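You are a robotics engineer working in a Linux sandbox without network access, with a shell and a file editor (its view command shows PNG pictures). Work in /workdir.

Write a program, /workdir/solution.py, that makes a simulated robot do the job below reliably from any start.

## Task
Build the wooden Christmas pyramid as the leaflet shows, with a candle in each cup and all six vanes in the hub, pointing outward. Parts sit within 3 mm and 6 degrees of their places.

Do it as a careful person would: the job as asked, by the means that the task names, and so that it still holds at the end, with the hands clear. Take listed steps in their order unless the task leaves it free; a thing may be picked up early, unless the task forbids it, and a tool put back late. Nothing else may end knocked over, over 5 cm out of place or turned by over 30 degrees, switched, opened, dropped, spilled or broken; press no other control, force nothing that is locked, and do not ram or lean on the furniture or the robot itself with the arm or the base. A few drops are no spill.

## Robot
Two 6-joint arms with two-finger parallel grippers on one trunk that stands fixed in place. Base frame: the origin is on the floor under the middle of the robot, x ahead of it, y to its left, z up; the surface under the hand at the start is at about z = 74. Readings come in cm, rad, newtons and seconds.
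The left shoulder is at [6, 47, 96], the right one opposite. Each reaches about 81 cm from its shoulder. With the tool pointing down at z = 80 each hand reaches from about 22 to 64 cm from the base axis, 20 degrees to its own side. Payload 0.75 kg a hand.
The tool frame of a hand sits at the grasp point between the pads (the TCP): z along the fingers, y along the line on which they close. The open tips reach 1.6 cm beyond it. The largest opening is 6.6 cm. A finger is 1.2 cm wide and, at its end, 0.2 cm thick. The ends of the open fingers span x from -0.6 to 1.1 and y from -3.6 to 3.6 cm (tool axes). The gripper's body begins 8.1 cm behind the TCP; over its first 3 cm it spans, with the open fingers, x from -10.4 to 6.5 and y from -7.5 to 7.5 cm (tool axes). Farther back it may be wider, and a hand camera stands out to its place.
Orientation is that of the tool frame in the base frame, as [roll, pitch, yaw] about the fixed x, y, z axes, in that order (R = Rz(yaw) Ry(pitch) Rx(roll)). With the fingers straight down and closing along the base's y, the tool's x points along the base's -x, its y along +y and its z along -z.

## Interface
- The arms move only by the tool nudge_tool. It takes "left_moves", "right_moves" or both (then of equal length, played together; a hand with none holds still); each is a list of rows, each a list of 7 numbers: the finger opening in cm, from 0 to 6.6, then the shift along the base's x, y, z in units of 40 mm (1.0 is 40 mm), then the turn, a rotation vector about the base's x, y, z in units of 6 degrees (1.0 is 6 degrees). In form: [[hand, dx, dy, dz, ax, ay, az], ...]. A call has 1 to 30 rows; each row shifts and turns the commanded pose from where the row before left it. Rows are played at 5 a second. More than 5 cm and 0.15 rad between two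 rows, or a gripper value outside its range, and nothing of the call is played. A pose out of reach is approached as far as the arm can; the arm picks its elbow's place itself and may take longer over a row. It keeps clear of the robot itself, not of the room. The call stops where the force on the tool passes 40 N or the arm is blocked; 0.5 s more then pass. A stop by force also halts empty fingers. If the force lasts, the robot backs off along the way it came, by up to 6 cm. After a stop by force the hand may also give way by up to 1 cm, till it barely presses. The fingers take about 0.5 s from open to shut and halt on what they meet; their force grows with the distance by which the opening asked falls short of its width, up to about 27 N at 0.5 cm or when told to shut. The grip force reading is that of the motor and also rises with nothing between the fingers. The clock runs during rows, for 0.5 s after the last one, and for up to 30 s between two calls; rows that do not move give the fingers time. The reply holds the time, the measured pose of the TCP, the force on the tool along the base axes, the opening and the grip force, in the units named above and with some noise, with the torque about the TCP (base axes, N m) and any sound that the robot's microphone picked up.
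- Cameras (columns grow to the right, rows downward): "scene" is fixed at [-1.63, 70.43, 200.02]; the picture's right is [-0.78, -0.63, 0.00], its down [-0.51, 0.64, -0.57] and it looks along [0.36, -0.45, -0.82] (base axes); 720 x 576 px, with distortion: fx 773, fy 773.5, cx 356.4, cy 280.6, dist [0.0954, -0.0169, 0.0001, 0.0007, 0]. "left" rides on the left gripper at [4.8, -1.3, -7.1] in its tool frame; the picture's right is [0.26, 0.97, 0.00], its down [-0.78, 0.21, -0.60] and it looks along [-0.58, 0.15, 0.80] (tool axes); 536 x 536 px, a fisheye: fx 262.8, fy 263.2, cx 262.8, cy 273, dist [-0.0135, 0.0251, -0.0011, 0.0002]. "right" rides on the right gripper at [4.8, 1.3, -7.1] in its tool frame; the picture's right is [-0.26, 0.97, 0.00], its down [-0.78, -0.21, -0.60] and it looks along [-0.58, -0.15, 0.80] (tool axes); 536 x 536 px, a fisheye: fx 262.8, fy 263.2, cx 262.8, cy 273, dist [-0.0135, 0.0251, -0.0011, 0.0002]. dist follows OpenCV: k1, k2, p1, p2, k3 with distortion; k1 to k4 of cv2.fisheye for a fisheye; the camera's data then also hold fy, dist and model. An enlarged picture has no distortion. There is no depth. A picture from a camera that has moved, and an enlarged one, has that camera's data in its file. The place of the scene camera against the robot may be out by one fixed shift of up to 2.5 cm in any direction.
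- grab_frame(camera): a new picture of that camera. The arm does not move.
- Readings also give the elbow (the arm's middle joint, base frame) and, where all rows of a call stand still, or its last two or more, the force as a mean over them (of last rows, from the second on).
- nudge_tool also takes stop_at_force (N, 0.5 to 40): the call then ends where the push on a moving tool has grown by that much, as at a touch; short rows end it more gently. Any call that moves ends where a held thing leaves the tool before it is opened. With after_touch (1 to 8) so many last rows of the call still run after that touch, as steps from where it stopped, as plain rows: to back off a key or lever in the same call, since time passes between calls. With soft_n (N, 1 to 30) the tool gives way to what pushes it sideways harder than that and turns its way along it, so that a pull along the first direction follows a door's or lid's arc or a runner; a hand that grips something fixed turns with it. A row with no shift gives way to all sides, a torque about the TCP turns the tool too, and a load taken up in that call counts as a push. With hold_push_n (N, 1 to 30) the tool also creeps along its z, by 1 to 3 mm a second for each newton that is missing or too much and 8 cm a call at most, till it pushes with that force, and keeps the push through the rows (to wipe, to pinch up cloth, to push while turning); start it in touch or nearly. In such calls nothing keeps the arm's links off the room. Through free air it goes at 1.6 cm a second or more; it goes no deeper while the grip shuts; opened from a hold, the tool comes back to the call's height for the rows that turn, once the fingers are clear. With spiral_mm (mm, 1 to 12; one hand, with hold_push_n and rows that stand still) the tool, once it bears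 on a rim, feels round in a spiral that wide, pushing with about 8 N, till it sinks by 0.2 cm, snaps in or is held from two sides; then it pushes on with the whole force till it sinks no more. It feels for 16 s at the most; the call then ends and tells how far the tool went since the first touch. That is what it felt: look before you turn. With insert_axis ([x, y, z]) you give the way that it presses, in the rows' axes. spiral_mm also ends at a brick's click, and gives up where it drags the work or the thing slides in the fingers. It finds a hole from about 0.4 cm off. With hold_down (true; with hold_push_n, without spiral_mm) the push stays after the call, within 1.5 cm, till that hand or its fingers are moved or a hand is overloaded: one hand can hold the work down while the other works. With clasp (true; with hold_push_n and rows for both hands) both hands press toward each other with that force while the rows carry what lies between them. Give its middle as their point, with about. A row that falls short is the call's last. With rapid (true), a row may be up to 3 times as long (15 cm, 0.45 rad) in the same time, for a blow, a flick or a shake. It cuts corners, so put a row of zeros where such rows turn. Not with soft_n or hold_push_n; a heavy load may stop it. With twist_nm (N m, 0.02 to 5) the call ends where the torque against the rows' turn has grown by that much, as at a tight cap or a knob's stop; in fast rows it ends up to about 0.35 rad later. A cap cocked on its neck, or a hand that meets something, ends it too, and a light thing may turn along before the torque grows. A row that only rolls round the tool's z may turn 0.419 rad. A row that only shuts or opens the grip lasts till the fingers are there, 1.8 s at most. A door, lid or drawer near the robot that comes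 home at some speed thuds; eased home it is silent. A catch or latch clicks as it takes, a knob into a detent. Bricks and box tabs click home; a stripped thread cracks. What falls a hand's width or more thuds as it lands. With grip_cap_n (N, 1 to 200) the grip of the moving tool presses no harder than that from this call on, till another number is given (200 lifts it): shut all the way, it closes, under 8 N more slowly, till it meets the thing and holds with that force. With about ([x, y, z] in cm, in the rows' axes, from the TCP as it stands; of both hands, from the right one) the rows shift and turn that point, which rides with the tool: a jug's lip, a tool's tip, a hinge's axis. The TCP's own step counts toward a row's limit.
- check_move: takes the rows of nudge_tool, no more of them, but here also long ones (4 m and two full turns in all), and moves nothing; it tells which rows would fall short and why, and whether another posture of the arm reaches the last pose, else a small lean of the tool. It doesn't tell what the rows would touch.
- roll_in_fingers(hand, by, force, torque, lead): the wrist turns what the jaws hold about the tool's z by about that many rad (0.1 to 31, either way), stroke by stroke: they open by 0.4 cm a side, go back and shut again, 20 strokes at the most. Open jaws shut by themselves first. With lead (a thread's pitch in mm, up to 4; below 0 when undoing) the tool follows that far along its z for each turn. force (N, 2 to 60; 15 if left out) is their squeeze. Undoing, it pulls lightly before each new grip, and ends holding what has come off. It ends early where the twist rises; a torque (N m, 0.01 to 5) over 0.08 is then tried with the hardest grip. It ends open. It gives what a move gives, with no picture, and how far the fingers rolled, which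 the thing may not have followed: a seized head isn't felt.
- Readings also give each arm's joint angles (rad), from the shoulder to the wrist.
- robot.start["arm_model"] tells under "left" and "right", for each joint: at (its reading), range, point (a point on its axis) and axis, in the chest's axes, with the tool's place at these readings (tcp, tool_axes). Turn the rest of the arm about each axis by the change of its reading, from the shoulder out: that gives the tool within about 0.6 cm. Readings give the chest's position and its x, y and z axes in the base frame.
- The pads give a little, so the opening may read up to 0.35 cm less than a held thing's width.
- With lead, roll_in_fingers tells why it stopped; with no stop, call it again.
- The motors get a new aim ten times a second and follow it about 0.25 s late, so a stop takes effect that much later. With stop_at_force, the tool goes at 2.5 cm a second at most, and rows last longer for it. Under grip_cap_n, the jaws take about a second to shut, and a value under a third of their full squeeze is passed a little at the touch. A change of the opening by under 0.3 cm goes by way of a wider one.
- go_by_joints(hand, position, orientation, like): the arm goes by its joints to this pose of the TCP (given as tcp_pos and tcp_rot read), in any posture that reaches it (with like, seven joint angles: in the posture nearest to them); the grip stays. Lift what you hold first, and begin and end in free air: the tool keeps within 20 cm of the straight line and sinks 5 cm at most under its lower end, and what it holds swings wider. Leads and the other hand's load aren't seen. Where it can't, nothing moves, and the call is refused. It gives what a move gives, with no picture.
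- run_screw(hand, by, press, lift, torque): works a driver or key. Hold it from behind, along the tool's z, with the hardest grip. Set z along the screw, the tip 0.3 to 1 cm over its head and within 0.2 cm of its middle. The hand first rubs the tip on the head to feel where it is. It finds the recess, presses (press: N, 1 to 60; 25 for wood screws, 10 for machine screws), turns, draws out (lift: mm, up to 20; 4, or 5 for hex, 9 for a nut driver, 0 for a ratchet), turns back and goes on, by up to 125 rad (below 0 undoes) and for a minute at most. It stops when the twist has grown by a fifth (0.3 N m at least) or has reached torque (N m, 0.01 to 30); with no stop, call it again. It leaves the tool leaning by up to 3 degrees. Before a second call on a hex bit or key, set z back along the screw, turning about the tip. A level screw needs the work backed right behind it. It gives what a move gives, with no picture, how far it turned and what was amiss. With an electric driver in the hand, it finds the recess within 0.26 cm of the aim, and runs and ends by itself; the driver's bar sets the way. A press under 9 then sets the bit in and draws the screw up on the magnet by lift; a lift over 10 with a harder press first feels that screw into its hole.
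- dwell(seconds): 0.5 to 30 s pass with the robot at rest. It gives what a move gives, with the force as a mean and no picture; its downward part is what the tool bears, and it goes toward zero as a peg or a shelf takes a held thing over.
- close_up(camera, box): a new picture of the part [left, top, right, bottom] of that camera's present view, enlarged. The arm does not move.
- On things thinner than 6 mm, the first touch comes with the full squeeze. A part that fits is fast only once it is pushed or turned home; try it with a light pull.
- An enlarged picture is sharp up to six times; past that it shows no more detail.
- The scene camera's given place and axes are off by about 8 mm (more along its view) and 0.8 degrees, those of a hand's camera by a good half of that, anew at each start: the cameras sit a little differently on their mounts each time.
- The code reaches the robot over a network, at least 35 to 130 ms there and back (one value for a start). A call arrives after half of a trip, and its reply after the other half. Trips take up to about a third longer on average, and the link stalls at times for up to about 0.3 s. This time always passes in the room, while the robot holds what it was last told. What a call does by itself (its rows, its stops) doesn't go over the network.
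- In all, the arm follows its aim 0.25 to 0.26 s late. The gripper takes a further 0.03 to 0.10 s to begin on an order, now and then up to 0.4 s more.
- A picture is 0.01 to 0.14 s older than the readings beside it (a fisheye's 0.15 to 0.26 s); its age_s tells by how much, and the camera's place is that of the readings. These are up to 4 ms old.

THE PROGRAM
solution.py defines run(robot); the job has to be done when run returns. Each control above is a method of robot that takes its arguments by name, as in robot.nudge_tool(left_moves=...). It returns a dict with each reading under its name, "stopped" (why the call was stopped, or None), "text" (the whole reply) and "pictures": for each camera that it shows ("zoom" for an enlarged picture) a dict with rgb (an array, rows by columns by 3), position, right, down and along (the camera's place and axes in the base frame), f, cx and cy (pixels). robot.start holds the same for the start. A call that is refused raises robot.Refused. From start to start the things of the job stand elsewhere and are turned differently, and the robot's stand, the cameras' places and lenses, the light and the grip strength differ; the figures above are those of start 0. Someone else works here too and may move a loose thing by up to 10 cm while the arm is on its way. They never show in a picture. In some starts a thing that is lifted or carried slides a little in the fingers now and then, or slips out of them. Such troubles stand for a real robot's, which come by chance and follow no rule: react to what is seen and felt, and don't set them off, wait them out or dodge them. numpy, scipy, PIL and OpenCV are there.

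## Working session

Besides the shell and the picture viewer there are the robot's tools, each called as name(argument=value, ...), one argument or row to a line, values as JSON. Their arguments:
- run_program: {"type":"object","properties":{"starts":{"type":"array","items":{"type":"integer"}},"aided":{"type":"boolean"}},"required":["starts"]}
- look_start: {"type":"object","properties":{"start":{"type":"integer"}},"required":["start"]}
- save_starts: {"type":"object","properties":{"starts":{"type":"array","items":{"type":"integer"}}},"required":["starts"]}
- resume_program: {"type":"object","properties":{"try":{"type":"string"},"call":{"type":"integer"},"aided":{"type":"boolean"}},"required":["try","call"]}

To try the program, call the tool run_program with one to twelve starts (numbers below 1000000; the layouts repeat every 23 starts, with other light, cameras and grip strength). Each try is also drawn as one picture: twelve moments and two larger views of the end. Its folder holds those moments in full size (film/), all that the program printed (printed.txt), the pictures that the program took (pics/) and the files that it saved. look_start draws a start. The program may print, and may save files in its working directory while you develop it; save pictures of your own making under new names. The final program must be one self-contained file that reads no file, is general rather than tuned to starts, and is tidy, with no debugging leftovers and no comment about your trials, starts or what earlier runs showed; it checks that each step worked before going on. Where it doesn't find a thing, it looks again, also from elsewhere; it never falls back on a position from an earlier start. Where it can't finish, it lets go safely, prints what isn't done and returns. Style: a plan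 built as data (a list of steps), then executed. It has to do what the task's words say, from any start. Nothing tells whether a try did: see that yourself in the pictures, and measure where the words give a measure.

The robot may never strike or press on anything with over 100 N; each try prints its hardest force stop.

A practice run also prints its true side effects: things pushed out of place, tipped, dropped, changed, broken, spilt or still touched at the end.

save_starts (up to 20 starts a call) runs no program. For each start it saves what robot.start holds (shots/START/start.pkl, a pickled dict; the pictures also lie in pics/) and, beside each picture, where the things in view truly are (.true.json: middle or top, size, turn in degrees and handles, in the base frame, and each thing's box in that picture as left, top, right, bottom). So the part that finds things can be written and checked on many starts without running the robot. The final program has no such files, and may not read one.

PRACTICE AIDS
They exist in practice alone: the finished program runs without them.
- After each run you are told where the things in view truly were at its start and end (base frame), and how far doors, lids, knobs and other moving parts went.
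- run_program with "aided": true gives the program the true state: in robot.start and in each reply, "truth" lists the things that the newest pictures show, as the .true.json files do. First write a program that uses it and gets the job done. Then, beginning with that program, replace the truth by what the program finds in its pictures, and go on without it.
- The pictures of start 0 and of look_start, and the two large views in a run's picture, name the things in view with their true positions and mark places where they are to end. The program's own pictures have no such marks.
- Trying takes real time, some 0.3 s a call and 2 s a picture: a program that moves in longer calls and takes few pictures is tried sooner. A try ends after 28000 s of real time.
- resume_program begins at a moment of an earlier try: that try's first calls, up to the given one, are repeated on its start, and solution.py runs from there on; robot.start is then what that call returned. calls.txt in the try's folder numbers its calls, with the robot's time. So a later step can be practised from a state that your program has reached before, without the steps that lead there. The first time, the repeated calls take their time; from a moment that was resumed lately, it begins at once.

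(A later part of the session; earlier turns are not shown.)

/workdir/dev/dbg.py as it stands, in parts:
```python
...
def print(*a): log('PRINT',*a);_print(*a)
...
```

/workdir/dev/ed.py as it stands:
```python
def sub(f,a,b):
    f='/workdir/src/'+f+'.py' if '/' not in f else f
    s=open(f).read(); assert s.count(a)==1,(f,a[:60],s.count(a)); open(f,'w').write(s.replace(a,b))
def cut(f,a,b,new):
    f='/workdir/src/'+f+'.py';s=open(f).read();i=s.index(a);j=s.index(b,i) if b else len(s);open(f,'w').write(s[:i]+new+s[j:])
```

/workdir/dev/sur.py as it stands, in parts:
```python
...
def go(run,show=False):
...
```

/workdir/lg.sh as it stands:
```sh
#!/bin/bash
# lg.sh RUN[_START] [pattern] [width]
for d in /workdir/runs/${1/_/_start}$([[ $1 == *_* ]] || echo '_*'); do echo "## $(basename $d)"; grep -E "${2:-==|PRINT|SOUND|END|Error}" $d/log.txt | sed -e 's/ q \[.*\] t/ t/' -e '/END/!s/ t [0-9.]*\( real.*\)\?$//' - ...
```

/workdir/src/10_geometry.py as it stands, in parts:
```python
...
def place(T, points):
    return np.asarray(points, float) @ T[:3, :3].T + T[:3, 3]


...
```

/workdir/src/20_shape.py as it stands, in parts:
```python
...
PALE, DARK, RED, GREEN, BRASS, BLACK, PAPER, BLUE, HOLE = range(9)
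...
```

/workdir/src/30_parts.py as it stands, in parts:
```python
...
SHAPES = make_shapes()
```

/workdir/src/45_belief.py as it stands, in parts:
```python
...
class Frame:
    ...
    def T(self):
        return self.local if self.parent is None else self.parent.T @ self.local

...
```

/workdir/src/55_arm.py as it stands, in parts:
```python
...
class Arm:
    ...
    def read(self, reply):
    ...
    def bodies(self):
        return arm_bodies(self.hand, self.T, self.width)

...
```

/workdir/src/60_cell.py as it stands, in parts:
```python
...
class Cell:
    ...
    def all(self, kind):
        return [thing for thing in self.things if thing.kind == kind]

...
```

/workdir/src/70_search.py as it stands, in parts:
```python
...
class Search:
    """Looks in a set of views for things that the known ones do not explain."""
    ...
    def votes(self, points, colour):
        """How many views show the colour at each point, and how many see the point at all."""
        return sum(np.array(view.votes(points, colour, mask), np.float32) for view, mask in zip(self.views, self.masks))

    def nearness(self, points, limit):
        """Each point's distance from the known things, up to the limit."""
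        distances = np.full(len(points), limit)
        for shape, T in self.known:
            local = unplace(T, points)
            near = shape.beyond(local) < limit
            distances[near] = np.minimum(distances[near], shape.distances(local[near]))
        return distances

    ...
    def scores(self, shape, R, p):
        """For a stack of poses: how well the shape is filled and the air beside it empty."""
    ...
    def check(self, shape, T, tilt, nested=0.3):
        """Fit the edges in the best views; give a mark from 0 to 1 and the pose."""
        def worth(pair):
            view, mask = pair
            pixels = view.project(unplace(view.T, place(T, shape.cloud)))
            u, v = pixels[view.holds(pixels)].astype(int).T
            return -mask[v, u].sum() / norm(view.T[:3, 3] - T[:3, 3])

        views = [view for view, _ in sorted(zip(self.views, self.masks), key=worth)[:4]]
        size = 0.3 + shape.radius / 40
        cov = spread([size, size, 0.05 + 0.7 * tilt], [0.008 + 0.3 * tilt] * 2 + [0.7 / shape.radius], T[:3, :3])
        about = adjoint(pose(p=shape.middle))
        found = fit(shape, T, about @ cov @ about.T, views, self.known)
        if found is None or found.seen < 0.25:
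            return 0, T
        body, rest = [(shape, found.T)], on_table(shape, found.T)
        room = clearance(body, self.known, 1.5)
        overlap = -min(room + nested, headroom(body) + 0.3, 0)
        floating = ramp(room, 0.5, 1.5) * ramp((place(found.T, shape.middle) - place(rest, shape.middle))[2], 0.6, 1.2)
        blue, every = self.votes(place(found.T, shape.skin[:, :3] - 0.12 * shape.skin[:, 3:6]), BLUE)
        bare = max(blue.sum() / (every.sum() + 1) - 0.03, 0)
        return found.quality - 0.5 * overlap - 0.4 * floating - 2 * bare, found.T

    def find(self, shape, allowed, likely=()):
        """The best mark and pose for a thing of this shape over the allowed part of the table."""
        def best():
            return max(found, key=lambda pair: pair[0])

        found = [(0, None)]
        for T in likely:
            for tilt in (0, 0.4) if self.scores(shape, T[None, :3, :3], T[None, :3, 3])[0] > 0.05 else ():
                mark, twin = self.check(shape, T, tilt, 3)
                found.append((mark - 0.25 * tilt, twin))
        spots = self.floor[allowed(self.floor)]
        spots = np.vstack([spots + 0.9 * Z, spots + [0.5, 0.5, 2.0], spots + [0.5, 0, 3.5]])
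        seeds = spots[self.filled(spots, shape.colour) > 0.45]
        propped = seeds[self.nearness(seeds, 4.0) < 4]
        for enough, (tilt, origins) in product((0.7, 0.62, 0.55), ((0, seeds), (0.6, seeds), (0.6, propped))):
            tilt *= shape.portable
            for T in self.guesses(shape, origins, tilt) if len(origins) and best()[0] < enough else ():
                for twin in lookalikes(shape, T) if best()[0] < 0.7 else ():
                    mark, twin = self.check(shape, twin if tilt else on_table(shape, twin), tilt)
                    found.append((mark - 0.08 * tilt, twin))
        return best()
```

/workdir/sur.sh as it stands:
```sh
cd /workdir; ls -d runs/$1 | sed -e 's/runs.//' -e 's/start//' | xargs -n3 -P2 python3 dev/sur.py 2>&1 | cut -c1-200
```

```bash
cd /workdir && cat src/76_transfer.py src/78_look.py src/90_run.py
```

```text
# ---------------------------------------------------------------- from where a part is to its seat

Leg = namedtuple("Leg", "action arm grip tool taker")
LIFT = 3.5
ON_TABLE, IN_AIR = ([26, -45, TABLE], [58, 45, TABLE]), ([28, -22, 83], [50, 22, 100])


def free_spots(cell, thing, low, high, margin, count):
    """Random points in a box, if possible with that margin to the other things and to the table's edge."""
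    spots = RANDOM.uniform(low, high, (20 * count, 3))
    room = np.min([shape.beyond(unplace(T, spots)) for shape, T in cell.bodies([thing])] + [cell.inland(spots)], axis=0)
    return spots[np.argsort(-np.minimum(room, margin), kind="stable")[:count]]


class Transfer:
    """The cheapest chain of grips that takes a part to a seat, by way of the table or the other hand."""

    def __init__(self, cell, thing, seats):
        self.cell, self.thing, self.seats, self.found = cell, thing, seats, {}
        self.holds = [(arm, grip) for arm in cell.arms.values() for grip in GRIPS[thing.kind]]
        if thing.grip:
            self.holds.append((thing.parent, thing.grip._replace(T=inverse(thing.local))))
        self.spaces = {(arm, seating): Space(arm, cell.all(thing.kind) if seating and thing.kind == "vane" else [thing], False)
                       for arm in cell.arms.values() for seating in (False, True)}
        self.turns = SYMMETRIES[thing.kind]
        self.own = np.array([grip.cost + sum(1.5 for hand, T in thing.failures if hand is arm and apart(T, grip.T) < 7)
                             for arm, grip in self.holds])
        self.places = {"pick": [thing.T], "seat": [seat.T for seat in seats]}
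        self.lifts = {"pick": LIFT, "lay": LIFT, "pass": 0, "seat": seats[0].mouths[0] + 1}
        self.options = {action: self.strains(action, places) for action, places in self.places.items()}
        self.options["seat"] += [[1.5 * bool(seat.spin) + 0.5 * abs(seat.spin)] for seat in seats]
        self.costs = {"pick": self.options["pick"].min((1, 2)) + self.own,
                      "seat": self.options["seat"].min((1, 2)) + [grip.seating for _, grip in self.holds]}
        if thing.parent or apart(thing.T, on_table(thing.shape, thing.T, 1)) > 3:
            self.costs["pick"][[grip.skew.trace() < 3.99 for _, grip in self.holds]] = np.inf
        if thing.grip:
            self.costs["pick"] = np.r_[np.full(len(self.holds) - 1, np.inf), 0]
            self.found["pick", (len(self.holds) - 1,)], self.own[-1] = None, np.inf

    def tools(self, action, grip, places):
        """The tool's pose for each place and symmetry of the part."""
        extra = {"pick": grip.skew, "lay": grip.slant}.get(action, np.eye(4))
        tools = np.array(places)[:, None] @ (self.turns @ grip.T @ extra)
        if action == "lay":
            tools[..., 2, 3] -= headroom([(self.thing.shape, tools[0, 0] @ inverse(grip.T))])
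        return tools

    def strains(self, action, places):
        """For each hold, place and symmetry: the worst strain at the grip, behind it and above it."""
        rows, lift = [], self.lifts[action]
        for arm, grip in self.holds:
            tools = self.tools(action, grip, places)
            poses = [tools, tools @ pose(p=-STANDOFF * Z)] + ([pose(p=lift * Z) @ tools] if lift else [])
            rows.append(strain(arm.hand, np.array(poses)).max(0))
        return np.array(rows, np.float32)

    def add_stopovers(self):
        """Free places on the table and in the air where the grip can be changed."""
        cell, thing, shape = self.cell, self.thing, self.thing.shape
        few, rest = len(self.turns) > 2, shape.rests[0]
        radius = norm((place(rest, shape.corners) - place(rest, shape.middle))[:, :2], axis=1).max()
        rest = shifted(rest, -place(rest, shape.middle) * [1, 1, 0])
        self.places["lay"] = [pose(about_z(RANDOM.uniform(0, 2 * np.pi)), spot * [1, 1, 0]) @ rest for spot in
                              free_spots(cell, thing, *ON_TABLE, radius + 2.5, 70 if few else 200)]
        self.places["pass"] = [pose(Rotation.from_quat(RANDOM.normal(size=4)).as_matrix(), spot) @ pose(p=-shape.middle)
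                               for spot in free_spots(cell, thing, *IN_AIR, radius + 3, 60 if few else 700)]
        self.options.update({action: self.strains(action, self.places[action]) for action in ("lay", "pass")})
        self.options["again"] = self.strains("pick", self.places["lay"])
        for action, then, price in (("lay", "again", np.inf if thing.kind == "spindle" else 2.0), ("pass", "pass", 2.5)):
            giving, taking = self.options[action].min(2), self.options[then].min(2)
            self.costs[action] = np.array([(row + taking).min(1) for row in giving]) + self.own + price
        hands = np.array([arm.hand for arm, _ in self.holds])
        points = np.array([place(grip.T, [PINCH, -9 * Z]) for _, grip in self.holds])
        roomy = np.any([(norm(place(T, points) - points[:, None], axis=3) > [3, 10]).all(2) for T in self.turns], axis=0)
        self.costs["pass"][(hands == hands[:, None]) | ~roomy | [grip.skew.trace() < 3.99 for _, grip in self.holds]] = np.inf

    def squeeze(self, action, arm, grip, tool):
        """The cost of coming near other things while gripping or letting go there."""
        path, room = [(backed(tool, d), grip.gape) for d in (0, 1.5, STANDOFF)], 1.0 if self.lifts[action] else 3.0
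        wanted = room
        for T, opening in path + [(shifted(tool, z * Z), grip.width) for z in np.arange(self.lifts[action], 1, -2.5)]:
            room = self.spaces[arm, action == "seat"].room(T, opening, limit=room)
            if room < 0.08 + (wanted - 1) / 2:
                return np.inf
        return 2 * (1 - room / wanted) ** 2

    def best(self, action, hold, places, strains):
        """The cheapest of a hold's options at these places, as cost and leg."""
        (arm, grip), best = self.holds[hold], (np.inf, None)
        tools = self.tools(action, grip, places)
        for m, s in zip(*np.unravel_index(np.argsort(strains, axis=None), strains.shape)):
            if strains[m, s] < best[0] - 0.1:
                cost = strains[m, s] + self.squeeze(action, arm, grip, tools[m, s])
                if cost < best[0]:
                    best = cost, Leg(action, arm, grip, tools[m, s], self.seats[m] if action == "seat" else None)
        return best

    def examine(self, action, holds):
        """Check one link of a chain for collisions; give what that adds to its cost, and its leg."""
        first, places = self.options[action][holds[0]], self.places[action]
        if len(holds) == 1:
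            cost, leg = self.best(action, holds[0], places, first)
            return cost - first.min(), leg
        second, (other, grip) = self.options["again" if action == "lay" else action][holds[1]], self.holds[holds[1]]
        both, best = first.min(1) + second.min(1), (np.inf, None)
        for m in np.argsort(both)[:12]:
            if both[m] < best[0] - 1:
                cost, leg = self.best(action, holds[0], places[m:m + 1], first[m:m + 1])
                strains = second[m] + cost
                for s in np.flatnonzero(np.isfinite(strains)) if action == "pass" else ():
                    taker = arm_bodies(other.hand, places[m] @ self.turns[s] @ grip.T, grip.gape)
                    room = clearance(arm_bodies(leg.arm.hand, leg.tool, leg.grip.gape), taker, 2.5)
                    strains[s] += 2.5 - room if room > 1.0 else np.inf
                    if room < 0 and len(self.turns) == 1:
                        return np.inf, None
                cost, taking = self.best("pick" if action == "lay" else action, holds[1], places[m:m + 1], strains[None])
                if cost < best[0]:
                    best = cost, leg._replace(taker=taking)
        return best[0] - both.min(), best[1]

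    def seating(self):
        """The easiest grip at the seat, as cost and leg."""
        best, costs = (np.inf, None), self.costs["seat"]
        for k in np.argsort(costs):
            if costs[k] < best[0] - 0.1:
                extra, leg = self.examine("seat", (k,))
                best = min(best, (costs[k] + extra, leg), key=lambda option: option[0])
        return best

    def cheapest(self):
        """The cost and the links of the cheapest chain with two stopovers at the most."""
        totals, chains = self.costs["pick"], [[("pick", (k,))] for k in range(len(self.holds))]
        actions, best = [action for action in ("lay", "pass") if action in self.costs], (np.inf, [])
        for _ in range(3 if actions else 1):
            k = int((totals + self.costs["seat"]).argmin())
            best = min(best, (totals[k] + self.costs["seat"][k], chains[k] + [("seat", (k,))]), key=lambda v: v[0])
            if actions:
                onward = np.vstack([totals[:, None] + self.costs[action] for action in actions])
                ways, origins = np.divmod(onward.argmin(0), len(totals))
                totals = onward.min(0)
                chains = [chains[i] + [(actions[w], (int(i), k))] for k, (w, i) in enumerate(zip(ways, origins))]
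        return best

    def solve(self):
        """The legs of the best chain that is free of collisions; none if there is no such chain."""
        for _ in range(600):
            cost, chain = self.cheapest()
            link = next((link for link in chain[-1:] + chain if link not in self.found), None)
            if cost > 3.5 and "lay" not in self.costs:
                self.add_stopovers()
            elif link:
                extra, self.found[link] = self.examine(*link)
                self.costs[link[0]][link[1]] += extra
            else:
                return [self.found[link] for link in chain if self.found[link]]
        return []


# ---------------------------------------------------------------- looking at the work

class Lost(Setback):
    """A thing is not where it was."""

    def __init__(self, thing):
        super().__init__(f"the {thing.kind} is not where it was")
        self.thing = thing


class Proud(Setback):
    """A part is in its seat, but not all the way."""

    def __init__(self, thing):
        super().__init__(f"the {thing.kind} is not fully home")
        self.thing = thing


SIGHT = unit([0, -0.35, 1])


def viewpoints(arm, points, others=(), keep_off=(), distance=(15, 30), rise=0.4):
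    """Tool poses from which the camera sees the points, across the other lines of sight; best first."""
    middle, mount, space = points.mean(0), arm.camera.local, Space(arm)
    space.obstacles += list(keep_off)
    turns = Rotation.from_quat(RANDOM.normal(size=(6000, 4))).as_matrix()
    rays, distances = turns @ mount[:3, :3] @ SIGHT, RANDOM.uniform(*distance, len(turns))
    eyes, tools = middle - rays * distances[:, None], np.tile(np.eye(4), (len(turns), 1, 1))
    tools[:, :3, :3], tools[:, :3, 3] = turns, eyes - turns @ mount[:3, 3]
    costs = strain(arm.hand, tools) + distances / 15 + 3 * (rays[:, 2] + rise) ** 2 + 9 * (rays[:, 2] > -0.1)
    for eye in others:
        costs += 3 * (rays @ unit(middle - eye)) ** 2
    found = []
    for k in np.argsort(costs)[:150]:
        if costs[k] < (sorted(found)[2][0] if len(found) > 2 else 12) and space.room(tools[k], WIDE, limit=4) > 3.5:
            found.append((costs[k] + 6 * concealed(space.obstacles, eyes[k], points).mean(), k))
    return [tools[k] for _, k in sorted(found)[:3]]


def go_and_watch(arm, points, **options):
    """Take an empty hand to where it sees the points; tell whether there is such a place."""
    arm.opening = WIDE
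    goal = next((T for T in viewpoints(arm, points, **options) if find_route(arm, T)), None)
    if goal is not None:
        travel(arm, goal)
    return goal is not None


def sight(arms, things, points=None, jolt=1.0):
    """Close-ups by these hands that bring the things' places up to date; one that is plainly gone is lost."""
    points = place(things[0].T, things[0].shape.corners) if points is None else points
    riders = [other for other in arms[0].cell.all("vane") if other.seat and other.parent in things and other not in things]
    for thing in dict.fromkeys(under for thing in riders + things for under in thing.stack):
        thing.slacken()
    marks = {thing: [] for thing in things}
    for arm in arms:
        view = arm.cell.picture(arm, points)
        for rider in riders:
            arm.cell.track(rider, view)
        for thing in things:
            marks[thing].append(arm.cell.track(thing, view, jolt))
    for thing in things:
        told = [mark for mark in marks[thing] if mark is not None]
        if told and max(told) < GOOD_FIT:
            raise Lost(thing)


def glance(arm):
    """A wide look at whether anything has been moved."""
    gone = arm.cell.scan(arm.cell.picture(arm))
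    if gone:
        raise Lost(gone[0])


def look_for(cell, thing):
    """Look for a thing from where the hands are, then round its last place, then all over the table."""
    spot, views = np.r_[thing.middle[:2], TABLE + 1], []
    free = sorted((arm for arm in cell.arms.values() if not arm.held), key=lambda arm: norm(shoulder(arm.hand) - spot))
    thing.found = False
    if not thing.shape.portable:
        discover(cell, thing, [cell.picture(arm) for arm in cell.arms.values()], spot, 0.65)
    fence = [(other.shape, shifted(other.T, 8 * way)) for other in cell.kit if thing in other.stack for way in ring(6)]
    for _ in range(0 if thing.found else 4):
        park(free[0].partner)
        if go_and_watch(free[0], spot + 7 * ring(8), others=[view.T[:3, 3] for view in views], keep_off=fence,
                        distance=(24, 42), rise=0.85):
            views.append(cell.picture(free[0]))
    if views:
        take_stock(cell, views, spot)
    if not thing.found:
        take_stock(cell, views + [view for arm in free for view in overview(arm, 1)])
    if not thing.found:
        raise Setback(f"the {thing.kind} is nowhere to be seen")
    if thing.seat:
        confirm_seat(cell, thing)


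def confirm_seat(cell, thing):
    """Check that a part sits right; if it doesn't seem to, judge it afresh from two more sides."""
    if thing.seat.holds(thing):
        return
    points, eyes = place(thing.T, thing.shape.corners), []
    thing.loosen([0.05, 0.05, 0.2], 0.04, thing.T)
    for arm in cell.arms.values():
        park(arm.partner)
        if not arm.held and go_and_watch(arm, points, others=eyes):
            sight([arm], thing.stack[:2], np.vstack([points, thing.parent.middle]))
            eyes.append(arm.camera.T[:3, 3])
    if not thing.seat.holds(thing, 1.2, 15):
        thing.seat = None
        raise Setback(f"the {thing.kind} is not in its seat")
    if not thing.seat.holds(thing) and thing.nudges < 2:
        raise Proud(thing)


def inspect(cell):
    """Look over the parts that nothing locks in place, from both sides."""
    groups = [cell.all("base") + cell.all("candle") + cell.all("hub"), cell.all("hub") + cell.all("vane")]
    for arm in cell.arms.values():
        park(arm.partner)
        if go_and_watch(arm, np.array([thing.middle for thing in sum(groups, [])]), distance=(30, 40), rise=0.6):
            for group in groups:
                sight([arm], group, np.vstack([place(thing.T, thing.shape.corners) for thing in group]))
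    for group in groups:
        for thing in group[1:]:
            confirm_seat(cell, thing)


# ---------------------------------------------------------------- working through the plan

PATIENCE = 24


def plan_step(cell, step):
    """A part for a step, and the legs of its way if there is one."""
    seats, loose = free_seats(cell, step), [thing for thing in cell.all(step.part) if not thing.seat]
    if not seats or not loose:
        wanted = [under for thing in cell.kit if thing.kind in (step.host, step.part) for under in thing.stack]
        raise Lost(next(thing for thing in wanted if not thing.found))
    loose = [thing for thing in loose if thing.grip] or [thing for thing in loose if thing.handled] or loose
    loose.sort(key=lambda thing: len(thing.failures) - clearance([thing.body], cell.bodies([thing]), 5.0) / 3)
    if step.host == "base":
        seats = [max(seats, key=lambda seat: seat.T[0, 3])]
    elif len(seats) < len(SLOTS) and not loose[0].grip:
        seats += turned_seats(seats)
    for thing in loose * 2:
        legs = Transfer(cell, thing, seats).solve()
        if legs:
            return thing, legs
    return loose[0], []


def advance(cell, step):
    """Do the next leg of a step, or what has to come before it."""
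    thing, legs = plan_step(cell, step)
    seats, slide = free_seats(cell, step), None
    if step.part == "candle" and not (thing.grip and legs):
        slide = easier_stand(cell, thing, [[seat] for seat in seats], 0.6)
    elif not legs:
        slide = easier_stand(cell, thing, [seats], 10)
    if slide:
        slide_base(*slide)
    elif legs and legs[-1].taker.spin:
        turn_hub(cell, legs[-1].taker.host, np.clip(legs[-1].taker.spin, -75 * DEG, 75 * DEG))
    elif legs:
        ACTIONS[legs[0].action](legs[0], thing)
    elif thing.grip:
        put_aside(thing.parent)
    elif thing.parent:
        raise Lost(thing)
    else:
        rake(cell, thing)


def undone(cell):
    """The steps whose parts are not in their seats."""
    seated, steps = [thing.kind for thing in cell.kit if thing.seat and thing.found], []
    for step in PLAN:
        if step.part in seated:
            seated.remove(step.part)
        else:
            steps.append(step)
    return steps


def free_hands(cell):
    """Take the hands away from what they touch; give the part that has slipped out of one, if any."""
    fallen = None
    for arm in sorted(cell.arms.values(), key=lambda arm: bool(arm.held)):
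        thing = arm.held
        if thing:
            arm.jaws(0)
        if thing and arm.width < EMPTY:
            fallen, thing.grip = thing, None
            thing.lay(on_table(thing.shape, thing.T), 2.0)
        if arm.held:
            lift_clear(arm, 0)
        elif Space(arm).room(arm.T, arm.width) < 0.5:
            let_go(arm, arm.opening)
    return fallen


def find_in_hand(thing):
    """Look from two sides at a part that has shifted in the fingers; if that doesn't find it, lay it down."""
    arm = thing.parent
    for jolt in (1.5, 3.0, 5.0):
        go_and_watch(arm.partner, place(thing.T, thing.shape.cloud[::9] * 1.2), others=[arm.camera.T[:3, 3]])
        points = place(thing.T, thing.shape.middle + 1.5 * (thing.shape.corners - thing.shape.middle))
        marks = [arm.cell.track(thing, arm.cell.picture(eye, points), jolt) or 0 for eye in (arm.partner, arm)]
        if max(marks) > 0.65:
            return
    put_aside(arm)


def recover(cell, setback):
    lost = free_hands(cell) or getattr(setback, "thing", None)
    if isinstance(setback, Proud):
        press_home(cell, setback.thing)
    elif lost and lost.grip:
        find_in_hand(lost)
    elif lost:
        look_for(cell, lost)


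def build(cell):
    """Do the steps in their order and look the result over; give up on a step that keeps failing."""
    setback, effort = None, Counter()
    while max(effort.values(), default=0) < PATIENCE:
        steps = undone(cell)
        effort[len(steps)] += 1
        try:
            if setback:
                recover(cell, setback)
                setback = None
            elif steps:
                advance(cell, steps[0])
            else:
                inspect(cell)
                return
        except (Setback, cell.robot.Refused, np.linalg.LinAlgError) as trouble:
            print("Setback:", trouble)
            setback = trouble


def withdraw(cell):
    """Lay down whatever is still held and take both hands out of the way."""
    for arm in sorted(cell.arms.values(), key=lambda arm: not arm.held) * 3:
        with suppress(Setback):
            free_hands(cell)
            if arm.held:
                put_aside(arm)
            park(arm)


def run(robot):
    cell = Cell(robot)
    with suppress(Setback):
        survey(cell)
    if cell.things:
        build(cell)
    withdraw(cell)
    steps = undone(cell)
    print("Not done: " + ", ".join(step.name for step in steps) if steps else "The pyramid is built.")
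```

```bash
cd /workdir && cat src/80_skills.py src/85_shove.py
```

```text
# ---------------------------------------------------------------- handling parts

EMPTY = 0.05


def approach(arm, goal, thing):
    """Come down to a pose near a thing, with a look on the way whether it is still there."""
    space, load = Space(arm), arm.held and (arm.held.shape, arm.held.local)

    def awkwardness(above):
        way = [blend(goal, above, share) for share in (0.3, 0.6, 1)]
        return strain(arm.hand, np.array(way)).max() / 3 - sum(space.room(T, arm.opening, load, 3.0) for T in way)

    if apart(arm.T, goal) > 12:
        travel(arm, min((shifted(goal, 9 * unit(Z - back * goal[:3, 2])) for back in (0.6, 0, 2, 9)), key=awkwardness))
        expected = thing.T
        sight([arm], [thing], jolt=2.0)
        if apart(expected, thing.T) > 3:
            raise Setback(f"the {thing.kind} has moved")
        glance(arm)
    travel(arm, goal)


def close_on(arm, grip, thing, hold, skewed=False):
    """Close the jaws on a thing; hold is the tool's pose in the thing's axes."""
    arm.opening = grip.gape
    thing.failures.append((arm, grip.T))
    approach(arm, backed(thing.T @ hold), thing)
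    sight([arm], [thing])
    if norm(arm.miss(backed(thing.T @ hold))) > 1.5 or apart(arm.T, backed(thing.T @ hold)) > 9:
        raise Setback(f"the {thing.kind} has moved")
    arm.glide(backed(thing.T @ hold, 2.2))
    sight([arm], [thing])
    arm.glide(thing.T @ hold, 0.5, False)
    arm.settle(thing.T @ hold, 0.1)
    thing.handled = thing.shape.portable
    for opening, rise in ((1.35, 0), (0.95, 0.2), (0.55, 0.4), (0.15, 0.5)) if skewed else ():
        arm.opening = grip.width + opening
        with suppress(Setback):
            arm.glide(shifted(thing.T @ hold, rise * (thing.kind == "vane") * Z), free=False)
    arm.jaws(0)
    if arm.width < EMPTY or not skewed and abs(arm.width + 0.13 - grip.width) > 0.4:
        let_go(arm, grip.gape)
        sight([arm], [thing], jolt=2.0)
        raise Setback(f"the jaws missed the {thing.kind}")
    thing.failures.pop()


def grasp(leg, thing, hold):
    arm, grip = leg.arm, leg.grip
    skewed = leg.action == "pick" and grip.skew.trace() < 3.99
    close_on(arm, grip, thing, hold, skewed)
    thing.put(arm, arm.T @ inverse(grip.T if skewed else hold), np.array([0.15, 0.06, 0.15]) * (1 + 2 * skewed),
              np.array([0.02, 0.04, 0.02]) * (1 + 3 * skewed), arm.T @ pose(p=PINCH))
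    thing.grip, thing.seat = grip, None


def let_go(arm, gape):
    """Ease off, open the jaws and draw back."""
    arm.follow([arm.T], False)
    arm.jaws(arm.width + 0.5)
    arm.opening = max(arm.opening, gape)
    arm.glide(backed(arm.T), 0.7)


def lift_clear(arm, least):
    """Raise the held part until it is free of whatever it was in or on."""
    thing = arm.held
    for height in np.arange(least, SPINDLE_LENGTH, 0.5):
        body = [(thing.shape, shifted(thing.T, height * Z))]
        if min(clearance(body, arm.cell.bodies([thing]), 1.0), headroom(body)) > 0.6:
            if height:
                arm.glide(shifted(arm.T, height * Z), 0.5)
            return


def pick(leg, thing):
    park(leg.arm.partner)
    grasp(leg, thing, inverse(thing.T) @ leg.tool)
    lift_clear(leg.arm, LIFT)
    sight([leg.arm], [thing])


def hand_over(leg, thing):
    hold = inverse(leg.tool @ thing.local) @ leg.taker.tool
    park(leg.arm.partner)
    travel(leg.arm, leg.tool)
    sight([leg.arm], [thing])
    grasp(leg.taker, thing, hold)
    let_go(leg.arm, leg.grip.gape)
    sight([leg.arm, leg.taker.arm], [thing])


def lower(arm, tool_at, height, to, step):
    """Go down in steps, each of which is also the most that the hand presses; tell whether it got there."""
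    stalls = 0
    while height() > to and stalls < 2:
        before = height()
        aim = max(before - step, to - 0.35)
        arm.glide(tool_at(aim), 0.15 + step / 8, False)
        stalls = stalls + 1 if before - height() < 0.22 * (before - aim) else 0
    return height() <= to


def set_down(leg, thing):
    arm = leg.arm
    park(arm.partner)
    travel(arm, shifted(leg.tool, LIFT * Z))
    glance(arm)
    arm.cell.track(thing, arm.cell.picture(arm, place(thing.T, thing.shape.corners)), 1.0)
    down = shifted(leg.tool, -headroom([(thing.shape, leg.tool @ thing.local), *finger_bodies(leg.tool, arm.width)]) * Z)
    arm.glide(shifted(down, 1.0 * Z), 0.6)
    lower(arm, lambda h: shifted(down, h * Z), lambda: -arm.miss(down)[2], -0.5, 0.35)
    thing.grip = None
    thing.lay(on_table(thing.shape, thing.T, 1), 0.2 if leg.grip.slant.trace() > 3.99 else 0.8)
    let_go(arm, leg.grip.gape)
    sight([arm], [thing], jolt=2.0)


def put_aside(arm):
    """Lay the held part on a free spot, as nearly upright as the arm allows."""
    thing, space, options = arm.held, Space(arm, partner=False), []
    for spot in free_spots(arm.cell, thing, *ON_TABLE, 5.0, 600):
        lean = turn(RANDOM.normal(0, RANDOM.choice([0, 0.3, 1.5]), 3))
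        T = pose(lean @ about_z(RANDOM.uniform(-np.pi, np.pi))) @ thing.shape.rests[0]
        T = shifted(T, (spot - place(T, thing.shape.middle)) * [1, 1, 0] - headroom([(thing.shape, T)]) * Z)
        tool = T @ inverse(thing.local)
        cost = strain(arm.hand, np.array([tool, backed(tool), shifted(tool, LIFT * Z)])).max()
        if cost < np.inf:
            room = clearance([(thing.shape, T)], space.obstacles, space.room(tool, thing.grip.gape, limit=1.0))
            options.append((cost + 5 * norm(turn_vector(lean)) - 8 * room, tool))
    if not options:
        raise Setback(f"no place to lay the {thing.kind} down")
    set_down(Leg("lay", arm, thing.grip, min(options, key=lambda option: option[0])[1], None), thing)


class Insertion:
    """Takes a held part into its seat, watched by the other hand."""

    def __init__(self, leg, thing):
        self.arm, self.seat, self.thing = leg.arm, leg.taker, thing
        self.home = inverse(self.seat.host.T) @ leg.tool @ thing.local
        self.tip = thing.shape.low[2] * Z
        self.guides = self.arm.cell.all("spindle") if thing.kind in ("fir", "crossbar", "hub") else []
        self.eyes, self.probe = [self.arm], np.zeros(3)

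    def part_at(self, height):
        """The part's pose so high above its seat; at the spindle's top it follows the spindle's lean."""
        T = self.seat.host.T @ self.home @ pose(p=height * Z + self.probe)
        for spindle in self.guides:
            off = unplace(T, place(spindle.T, SPINDLE_LENGTH * Z)) * [1, 1, 0] + self.probe
            T = T @ pose(p=off * ramp(self.seat.mouths[0] - height, 3.0, 1.0))
        return T

    def tool_at(self, height):
        return self.part_at(height) @ inverse(self.thing.local)

    def height(self):
        return unplace(self.seat.T, place(self.thing.T, self.tip))[2] - self.tip[2]

    def offset(self):
        """How far the part's tip lies beside its way in."""
        return norm(place(self.part_at(self.height()), self.tip) - place(self.thing.T, self.tip))

    def around(self, height, radius):
        return place(self.part_at(height), self.tip + radius * ring(8))

    def post_watch(self):
        """Bring the other hand's camera to where it sees the last mouth from a new side."""
        arm, mouths = self.arm, self.seat.mouths
        way = [self.tool_at(height) for height in np.arange(0, mouths[0] + 2, 4)] + [backed(self.tool_at(0))]
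        if go_and_watch(arm.partner, self.around(mouths[-1] + 0.3, 1.2), others=[eye.camera.T[:3, 3] for eye in self.eyes],
                        keep_off=[body for T in way for body in arm_bodies(arm.hand, T, WIDE)]):
            self.eyes = [arm, arm.partner]

    def look(self, mouth):
        points = np.vstack([place(self.thing.T, self.thing.shape.corners), self.around(mouth - 2, 3)])
        if self.seat.host.shape.portable:
            points = np.vstack([points, place(self.seat.host.T, self.seat.host.shape.corners)])
        points = points[norm(points - place(self.part_at(mouth), self.tip), axis=1) < 9.5]
        sight(self.eyes, [self.seat.host, self.thing, *self.guides], points)
        if self.offset() > 2.5 or slack(joints_for(self.arm.hand, self.tool_at(mouth))) < -0.05:
            raise Setback(f"the {self.thing.kind} is far from its way in")

    def line_up(self, mouth, above):
        """Hover over the mouth, then sink towards it in shrinking steps, in which no joint has to turn back."""
        for _ in range(3):
            self.arm.settle(self.tool_at(mouth + above), 0.2)
            self.look(mouth)
            if self.offset() < 0.4 and above < 1.5:
                break
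            above = 1.0
        for _ in range(9):
            above = self.height() - mouth
            if above < 0.14 or above < 0.4 and self.offset() < 0.05:
                break
            self.arm.glide(self.tool_at(mouth + 0.6 * above))

    def enter(self, mouth):
        for attempt in range(7):
            if attempt:
                self.arm.glide(shifted(self.arm.T, (mouth + 1.2 - self.height()) * Z), 0.5)
            if attempt in (2, 5):
                self.post_watch()
            self.probe = 0.1 * ring(4)[attempt % 4] * (attempt > 2)
            self.line_up(mouth, 1.0 if attempt else 2.0)
            if lower(self.arm, self.tool_at, self.height, mouth - 0.6, 0.35):
                return
        raise Setback(f"the {self.thing.kind} does not go in")

    def run(self):
        park(self.arm.partner)
        approach(self.arm, self.tool_at(self.seat.mouths[0] + 2), self.seat.host)
        self.post_watch()
        for mouth in self.seat.mouths:
            lower(self.arm, self.tool_at, self.height, mouth + 2.4, 4)
            self.enter(mouth)
        self.finish()

    def finish(self):
        """Push the part down until it stops, let go and check."""
        arm, thing, host = self.arm, self.thing, self.seat.host
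        lower(arm, self.tool_at, self.height, 1.2, 4)
        lower(arm, self.tool_at, self.height, -1.5, 0.45)
        if abs(self.height()) > 0.3:
            self.look(min(self.seat.mouths[-1], 3))
            lower(arm, self.tool_at, self.height, -1.5, 0.45)
        if self.height() > 1.0 or self.offset() > 0.8:
            raise Setback(f"the {thing.kind} sticks on its way in")
        gape, thing.grip, thing.seat = thing.grip.gape, None, self.seat
        thing.put(host, host.T @ self.home, [0.04, 0.04, 0.3], 2.5 * thing.shape.play, thing.T)
        let_go(arm, gape)
        sight(self.eyes, [thing, host], place(thing.T, thing.shape.corners))
        confirm_seat(arm.cell, thing)


def press_home(cell, thing):
    """Take hold of a part that stands proud and push it down; pulling it out could lift its host."""
    thing.nudges += 1
    _, leg = Transfer(cell, thing, [thing.seat]).seating()
    if leg and not leg.arm.held:
        park(leg.arm.partner)
        grasp(leg, thing, inverse(thing.T) @ shifted(leg.tool, gap(thing.seat.T, thing.T)[0]))
        Insertion(leg, thing).finish()


ACTIONS = {"pick": pick, "pass": hand_over, "lay": set_down, "seat": lambda leg, thing: Insertion(leg, thing).run()}


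# ---------------------------------------------------------------- bringing things into reach

FINGERTIP = np.array([0.36, 0, 1.6])


def reach(point):
    return min(norm((point - shoulder(hand))[:2]) for hand in SIDE)


def plan_shove(cell, movers, point, motion, length):
    """An arm and its tool poses that come down behind a point of the first mover and push it along; or None.

    The motion gives the movers' displacement for each share of the way, which is so many cm long.
    Where the arm can't reach behind a loose part, the fingertips come down on its far edge and drag it.
    """
    lead, step, tilts, options = 28, 0.25, np.arange(70) * DEG, []
    track = [place(motion(k * step / length), point) for k in range(-lead, int(length / step) + 1)]
    before, after = [thing.body for thing in movers], [(movers[0].shape, motion(1) @ movers[0].T)]

    def easiest(hand, spot):
        x, y, _ = spot - shoulder(hand)
        tools = np.array([pose(about_z(np.arctan2(y, x)) @ about_y(np.pi - tilt), spot) for tilt in tilts]) @ pose(p=-FINGERTIP)
        costs = strain(hand, np.array([tools, pose(p=LIFT * Z) @ tools]), -0.02).max(0) + tilts ** 2
        costs -= slack(joints_for(hand, tools))
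        return tools[costs.argmin()], costs.min()

    def last_clear(tools, bodies, margin):
        return next((k for k in range(len(tools))[::-1] if clearance(finger_bodies(tools[k], 0), bodies, 1) > margin), 0)

    for arm in cell.arms.values():
        tools, costs = zip(*(easiest(arm.hand, spot) for spot in track))
        first, last, space = last_clear(tools[:lead], before, 0.45), last_clear(tools, after, 0), Space(arm, movers, False)
        if not movers[0].seat:
            first = max(first, np.isfinite(costs).argmax())
        if not arm.held and 0 < first < last and all(space.room(T, 0) > 0.1 for T in tools[first:last:3]):
            options.append((max(costs[first:]), arm, [*tools[first:last:2], tools[last], tools[last], tools[max(last - 3, first)]]))
    return next((option[1:] for option in sorted(options, key=lambda option: option[0]) if option[0] < np.inf), None)


def shove(arm, tools, thing):
    park(arm.partner)
    arm.opening, expected = 0.0, thing.T
    approach(arm, shifted(tools[0], LIFT * Z), thing)
    sight([arm], [thing])
    if apart(expected, thing.T) > 2:
        raise Setback(f"the {thing.kind} has moved")
    arm.glide(shifted(tools[0], 1.3 * Z), 0.6)
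    clear = lower(arm, lambda h: shifted(tools[0], h * Z), lambda: -arm.miss(tools[0])[2], 0.2, 0.35)
    arm.follow([shifted(T, 0 if clear else (-arm.miss(tools[0])[2] - 0.3) * Z) for T in tools], False)
    arm.glide(shifted(tools[-1], LIFT * Z), 0.6)


def turned_seats(seats):
    """For each arm, the free slot that the least turn of the hub would bring to face it."""
    def facing(seat, hand):
        x, y, _ = unplace(seat.T, shoulder(hand)) + SLOTS[0][:3, 3]
        return seat._replace(spin=np.arctan2(y, x))

    nearest = [min((facing(seat, hand) for seat in seats), key=lambda seat: abs(seat.spin)) for hand in SIDE]
    return [seat for seat in nearest if abs(seat.spin) > 15 * DEG]


def turn_hub(cell, hub, spin):
    """Turn the hub by pushing against the neck of a vane that is in it."""
    def motion(share):
        return pose(about_z(share * spin), hub.middle) @ pose(p=-hub.middle)

    vanes = [vane for vane in cell.all("vane") if vane.seat]
    for vane in sorted(vanes, key=lambda vane: reach(place(motion(0.5), vane.middle))):
        plan = plan_shove(cell, [vane, *vanes], place(vane.T, [3.8, 0, -0.5]), motion, 7.2 * abs(spin))
        if plan:
            shove(*plan, vane)
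            hub.local = hub.local @ pose(about_z(spin))
            hub.loosen(0, [0.02, 0.02, 0.08], hub.T)
            sight(plan[:1], [vane, hub], np.vstack([place(thing.T, thing.shape.corners) for thing in (vane, hub)]))
            return
    raise Setback("no way to turn the hub")


def rake(cell, thing):
    """Push a part for which there is no grip to where it lies nearer and freer."""
    others, options = cell.bodies([thing]), []

    def room(shift):
        return clearance([(thing.shape, shifted(thing.T, shift))], others, 3.0)

    for shift in ring(40) * RANDOM.uniform(3, 9, (40, 1)):
        goal = thing.middle + shift
        if cell.inland(goal) > 7 and all(room(share * shift) > min(room(0), 0.3) - 0.1 for share in shares(1, 0.15)):
            options.append((max(reach(goal) - 50, 0) - room(shift), shift))
    point = np.r_[thing.middle[:2], TABLE + max(headroom([thing.body]), 0) + 0.6]
    for _, shift in sorted(options, key=lambda option: option[0]):
        plan = plan_shove(cell, [thing], point, lambda share: pose(p=share * shift), norm(shift))
        if plan:
            shove(*plan, thing)
            thing.lay(shifted(thing.T, shift), 1.0)
            look_for(cell, thing)
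            return
    raise Lost(thing)


def dragged(T, cup, shift):
    """The base's pose once its middle has been drawn by a shift; it swings round behind the cup that is pulled."""
    for _ in range(8):
        T = pose(about_z(np.cross(T[:3, :3] @ cup, shift / 8)[2] / BASE_RADIUS ** 2) @ T[:3, :3], T[:3, 3] + shift / 8)
    return T


def plan_slide(cell, cup, goal):
    """An arm, a grip and a hold on this cup with which the base can be drawn to the goal; or None."""
    base, options = cell.all("base")[0], []
    for arm, grip, T in product(cell.arms.values(), GRIPS["base"], SYMMETRIES["candle"]):
        hold = pose(p=cup) @ T @ grip.T
        tools = np.array([backed(at @ hold, distance) for at in (base.T, goal) for distance in (0, STANDOFF)])
        options.append((strain(arm.hand, tools).max() + grip.cost, arm, grip, hold, tools))
    for cost, arm, grip, hold, tools in sorted(options, key=lambda option: option[0]):
        space = Space(arm, partner=False)
        if cost < np.inf and not arm.held and all(space.room(T, grip.gape) > need for T, need in zip(tools, (0.15, 2))):
            return arm, grip, hold, goal
    return None


def easier_stand(cell, part, choices, gain):
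    """A short slide of the base that eases the hardest of the choices of seats by that gain; or None."""
    base = cell.all("base")[0]
    here, others = base.T, [thing.body for thing in cell.things if base not in thing.stack]

    def cost(T):
        base.local = T
        worst = max(Transfer(cell, part, seats).seating()[0] for seats in choices)
        base.local = here
        return min(worst, 6 + reach(T[:3, 3]) / 2)

    least, best = cost(here) - gain - base.nudges, None
    for distance, heading, cup in product((4.0, 8, 12), (180, 140, 220), CUPS):
        T = dragged(here, cup, gap(here, base.origin)[0] * [1, 1, 0] + distance * about_z(heading * DEG)[:, 0])
        price = 0.3 * (distance - 4.0) + 0.02 * max(reach(place(here, cup)) - 55, 0)
        way = [(base.shape, blend(here, T, share)) for share in (0.3, 0.6, 1)]
        if least > price + 0.8 and cell.inland(T[:3, 3]) > 12 and clearance(way, others, 1.0) > 0.8:
            price += cost(T)
            plan = price < least and plan_slide(cell, cup, T)
            least, best = (price, plan) if plan else (least, best)
    return best


def slide_base(arm, grip, hold, goal):
    """Draw the base to a pose, aiming past it by as much as the soft joints give."""
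    base, beyond = arm.cell.all("base")[0], np.zeros(3)
    park(arm.partner)
    close_on(arm, grip, base, hold)
    hold = inverse(base.T) @ arm.T
    base.nudges += 1
    try:
        for _ in range(4):
            if norm(arm.miss(goal @ hold)) > 0.35:
                arm.glide(shifted(goal @ hold, beyond), 0.3, False)
                beyond += 0.8 * arm.miss(goal @ hold) * [1, 1, 0]
    finally:
        base.lay(arm.T @ inverse(hold), 0.3)
        base.loosen(0, 0.1 * Z, pose(p=place(arm.T, PINCH)))
    let_go(arm, grip.gape)
    sight([arm], [base], jolt=2.0)
```

```bash
cd /workdir && cat > dev/t1.py <<'E'
import sys
src=open('/workdir/dev/sur.py').read().split("if __name__")[0]
exec(src)
_chk=Search.check
def chk(s,shape,T,tilt,nested=0.3):
    r=_chk(s,shape,T,tilt,nested)
    if shape is SHAPES['candle'] and nested>1: print('  check',tilt,round(r[0],2))
    return r
Search.check=chk
_f2=Search.find
def f2(s,shape,allowed,likely=()):
    if shape is SHAPES['candle']:
        print('likely',[round(float(s.scores(shape,T[None,:3,:3],T[None,:3,3])[0]),2) for T in likely])
    return _f2(s,shape,allowed,likely)
Search.find=f2
go(sys.argv[1])
E
ls runs | grep 024; python3 dev/t1.py 024_2
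```

```text
024_start12
024_start17
024_start18
024_start2
024_start20
024_start21
024_start27
024_start29
024_start3
024_start30
024_start31
024_start33
likely [0.09, 0.05, 0.02, 0.1]
  check 0 0.86
  check 0.4 0.87
  check 0 0.83
  check 0.4 0.83
  check 0 0.89
  check 0.4 0.89
likely [0.08, 0.05, 0.04]
  check 0 0.85
  check 0.4 0.85
likely [0.04, 0.05]
  check 0 0.86
  check 0.4 0.87
likely [0.04]
024_2 [ 36 -47] [104  79] can 55/1 11s  
```

```bash
cd /workdir && cat > /tmp/e.py <<'E'
exec(open('dev/ed.py').read())
sub('70_search','''    def nearness(self, points, limit):''','''    def share(self, shape, T, colour):
        """How much of a body's place shows this colour."""
        yes, every = self.votes(place(T, shape.skin[:, :3] - 0.12 * shape.skin[:, 3:6]), colour)
        return yes.sum() / (every.sum() + 1)

    def nearness(self, points, limit):''')
sub('70_search','''        blue, every = self.votes(place(found.T, shape.skin[:, :3] - 0.12 * shape.skin[:, 3:6]), BLUE)
        bare = max(blue.sum() / (every.sum() + 1) - 0.03, 0)
''','''        bare = max(self.share(shape, found.T, BLUE) - 0.03, 0)
''')
sub('70_search','''if self.scores(shape, T[None, :3, :3], T[None, :3, 3])[0] > 0.05 else ():''','''if self.share(shape, T, shape.colour) > 0.25 else ():''')
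E
python3 /tmp/e.py && time bash sur.sh '02[34]_*'
```

```text
023_15 [ 30 -57] [102  70]  15s [('candle', 0.0)] [[35.7, 38.3, 78.1]]
023_1 [ 30 -53] [101  74] rac 56/nan 22s [('candle', 0.0), ('candle', 0.0), ('stand', 0.0)] [[33.9, 37.8, 78.1], [35.0, 34.0, 78.1]]
023_16 [ 25 -58] [97 70]  8s [('candle', 0.0), ('candle', 0.0)] [[27.9, 29.7, 78.1], [28.4, 25.7, 78.1]]
023_12 [ 30 -63] [99 64]  14s [('base', 0.29), ('candle', 0.0), ('candle', 0.0), ('candle', 0.0)] [[34.5, 32.8, 78.1], [34.7, 28.8, 78.1], [34.9, 24.8, 78.1]]
023_17 [ 36 -58] [104  69] van 60/1 27s [('stand', 0.22)] 
023_13 [ 30 -67] [103  60] bas 59/2 23s [('base', 0.4), ('base', 0.36), ('candle', 0.0), ('candle', 0.0)] [[34.1, 24.2, 78.1], [34.6, 20.2, 78.1]]
023_19 [ 31 -62] [102  65] fir 61/2 12s [('candle', 0.0), ('candle', 0.0), ('candle', 0.0)] [[34.3, 23.4, 78.1], [34.2, 19.4, 78.1], [34.1, 15.4, 78.1]]
023_7 [ 30 -62] [102  65]  13s [('candle', 0.0), ('candle', 0.0)] [[34.5, 31.3, 78.1], [35.4, 27.4, 78.1]]
023_2 [ 36 -47] [104  79]  11s  
023_3 [ 35 -52] [104  75]  11s [('candle', 0.0), ('candle', 0.0)] [[38.8, 40.3, 78.1], [38.5, 36.3, 78.1]]
024_12 [ 30 -63] [97 64]  15s [('base', 0.43), ('candle', 0.0), ('candle', 0.0), ('candle', 0.0)] [[34.5, 32.8, 78.1], [34.7, 28.8, 78.1], [34.9, 24.8, 78.1]]
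024_18 [ 30 -67] [102  60]  10s [('candle', 0.0), ('candle', 0.0)] [[35.0, 24.7, 78.1], [35.0, 20.7, 78.1]]
024_2 [ 36 -47] [104  79]  9s  
024_17 [ 36 -58] [104  70]  21s [('stand', 0.15)] 
024_20 [ 30 -62] [101  65]  17s  
024_21 [ 25 -68] [97 60] can 58/2 14s [('candle', 0.0), ('stand', 0.4)] [[33.5, 22.8, 78.1]]
024_3 [ 35 -52] [104  75]  11s [('candle', 0.0), ('candle', 0.0)] [[38.8, 40.3, 78.1], [38.5, 36.3, 78.1]]
024_27 [ 26 -57] [98 70]  19s [('candle', 0.0), ('candle', 0.0)] [[39.0, 36.9, 78.1], [38.5, 32.9, 78.1]]
024_30 [ 30 -62] [102  64] bas 60/1 rac 59/0 22s [('candle', 0.0), ('candle', 0.0)] [[34.5, 31.3, 78.1], [35.4, 27.4, 78.1]]
024_29 [ 25 -48] [97 79]  16s [('base', 0.08), ('candle', 0.0), ('candle', 0.0), ('candle', 0.0)] [[30.0, 39.4, 78.1], [31.1, 35.6, 78.1], [32.3, 31.7, 78.1]]
024_31 [ 25 -68] [97 59]  12s [('candle', 0.0), ('candle', 0.0), ('candle', 0.0)] [[28.8, 25.3, 78.1], [29.7, 21.4, 78.1], [30.5, 17.5, 78.1]]
024_33 [ 30 -53] [101  74] fir 62/2 rac 56/nan 16s [('candle', 0.0), ('candle', 0.0)] [[36.0, 39.8, 78.1], [35.8, 35.8, 78.1]]
real	2m53.712s
user	5m34.040s
sys	0m1.855s
```

```bash
cd /workdir && ./lg.sh 024_3 | cut -c1-2500
```

```text
## 024_start3
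[0] survey  [78] missing [] [78] slide_base left  [98] MOVED base [59.5, 11.7, 83.0] [56.9, 13.9, 83.0] hands [51. 22. 79.] [ 27. -47. 106.] [104] pick candle left w 1.4 tilt 60 camup  [120] seat candle left w 1.4 tilt 60 camup  [155] pick candle left w 1.4 tilt 60  [167] ! candle is not where it was [170] look_for candle [183] missing [] [183] pick candle left w 1.4 tilt 68  [200] lay candle left w 1.4 tilt 69  [218] pick candle left w 1.4 tilt 70  [233] seat candle left w 1.4 tilt 69  [238] PRINT Setback: no free way for the left arm [239] seat candle left w 1.4 tilt 68  [239] PRINT Setback: no free way for the left arm [240] seat candle left w 1.4 tilt 68  [240] PRINT Setback: no free way for the left arm [241] seat candle left w 1.4 tilt 68  [241] PRINT Setback: no free way for the left arm [242] seat candle left w 1.4 tilt 68  [242] PRINT Setback: no free way for the left arm [243] seat candle left w 1.4 tilt 68  [243] PRINT Setback: no free way for the left arm [244] seat candle left w 1.4 tilt 68  [244] PRINT Setback: no free way for the left arm [245] seat candle left w 1.4 tilt 68  [245] PRINT Setback: no free way for the left arm [246] seat candle left w 1.4 tilt 68  [246] PRINT Setback: no free way for the left arm [247] seat candle left w 1.4 tilt 68  [247] PRINT Setback: no free way for the left arm [247] withdraw  [248] put_aside left [267] PRINT Not done: candle 2 in a cup, candle 3 in a cup, candle 4 in a cup, spindle in the bearing, fir over the spindle, cross [267] END undone 13 real 626 cpu 89
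```

```bash
cd /workdir && cat dev/lib.py; sed -i 's/s.scores(shape,T\[None,:3,:3\],T\[None,:3,3\])\[0\]/s.share(shape,T,shape.colour)/' dev/t1.py; python3 dev/t1.py 024_12;  python3 dev/t1.py 024_3
```

```text
import glob,os,sys,pickle,json,time
os.environ.setdefault('OPENBLAS_NUM_THREADS','1')
for _f in sorted(glob.glob('/workdir/src/*.py')): exec(compile(open(_f).read(),_f,'exec'))
np.set_printoptions(precision=3,suppress=True,linewidth=200)
likely [0.0, 0.0, 0.92, 0.97]
  check 0 0.75
  check 0.4 0.75
  check 0 0.87
  check 0.4 0.87
likely [0.0, 0.0, 0.0]
likely [0.0, 0.0, 0.0]
likely [0.0, 0.0, 0.0]
024_12 [ 30 -63] [97 64]  15s [('base', 0.32), ('candle', 0.0), ('candle', 0.0), ('candle', 0.0)] [[34.5, 32.8, 78.1], [34.7, 28.8, 78.1], [34.9, 24.8, 78.1]]
likely [0.94, 0.0, 0.94, 0.97]
  check 0 0.89
  check 0.4 0.9
  check 0 0.63
  check 0.4 0.64
  check 0 0.79
  check 0.4 0.81
likely [0.0, 0.93, 0.96]
  check 0 0.65
  check 0.4 0.67
  check 0 0.79
  check 0.4 0.81
likely [0.0, 0.0]
likely [0.0, 0.0]
024_3 [ 35 -52] [104  75]  11s [('candle', 0.0), ('candle', 0.0)] [[38.8, 40.3, 78.1], [38.5, 36.3, 78.1]]
```

```bash
cd /workdir && cat > dev/t1.py <<'E'
import sys
src=open('/workdir/dev/sur.py').read().split("if __name__")[0]
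exec(src)
cell,views=go(sys.argv[1])
for t in cell.kit: print(t.kind,t.found,t.middle)
S=Search(views,cell.bodies())
p=np.array([[34.6,30,78.1],[34.5,32.8,78.1],[34.7,28.8,78.1]])+cell.all('holder')[0].middle*[1,1,0]-[34.8,26.8,0]
for v,m in zip(views,S.masks): print(v.votes(p,RED,m), v.votes(p,RED,m|True))
E
python3 dev/t1.py 024_12
```

```text
024_12 [ 30 -63] [97 64]  15s [('base', 0.32), ('candle', 0.0), ('candle', 0.0), ('candle', 0.0)] [[34.5, 32.8, 78.1], [34.7, 28.8, 78.1], [34.9, 24.8, 78.1]]
base True [50.139  1.626 83.05 ]
leaflet True [83.77  -5.057 87.275]
fir True [43.363 22.256 77.999]
crossbar True [74.127 31.651 74.599]
spindle True [46.7   40.836 83.902]
rack True [ 36.694 -29.504  75.301]
holder True [34.633 30.386 75.002]
candle True [34.384 36.336 78.106]
candle False [0.  0.  3.6]
candle False [0.  0.  3.6]
candle False [0.  0.  3.6]
hub True [ 54.633 -20.982  76.601]
stand True [52.199 31.472 74.997]
vane True [ 40.878 -32.054  76.591]
vane True [ 41.841 -14.464  75.088]
vane True [ 55.059 -54.292  75.087]
vane True [ 65.077 -20.876  75.087]
vane True [ 31.077 -31.601  75.088]
vane True [ 54.208 -39.185  75.088]
(array([0., 0., 0.]), array([False, False, False])) (array([1., 1., 1.]), array([ True,  True,  True]))
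(array([0., 0., 0.]), array([False, False, False])) (array([0., 0., 0.]), array([False, False, False]))
(array([0., 0., 0.]), array([False, False, False])) (array([0., 0., 0.]), array([False, False, False]))
(array([0., 0., 0.]), array([False, False, False])) (array([0., 0., 0.]), array([False, False, False]))
(array([0., 0., 0.]), array([False, False, False])) (array([1., 1., 1.]), array([ True,  True,  True]))
(array([0., 0., 0.]), array([False, False, False])) (array([0., 1., 1.]), array([ True,  True,  True]))
(array([0., 0., 0.]), array([False, False, False])) (array([0., 0., 0.]), array([False, False, False]))
(array([0., 0., 0.]), array([False, False, False])) (array([1., 1., 1.]), array([ True,  True,  True]))
(array([0., 0., 0.]), array([False, False, False])) (array([0., 0., 0.]), array([False, False, False]))
(array([0., 0., 0.]), array([False, False, False])) (array([0., 0., 0.]), array([False, False, False]))
(array([0., 0., 0.]), array([False, False, False])) (array([0., 0., 0.]), array([False, False, False]))
(array([0., 0., 0.]), array([False, False, False])) (array([0., 0., 0.]), array([ True,  True,  True]))
```

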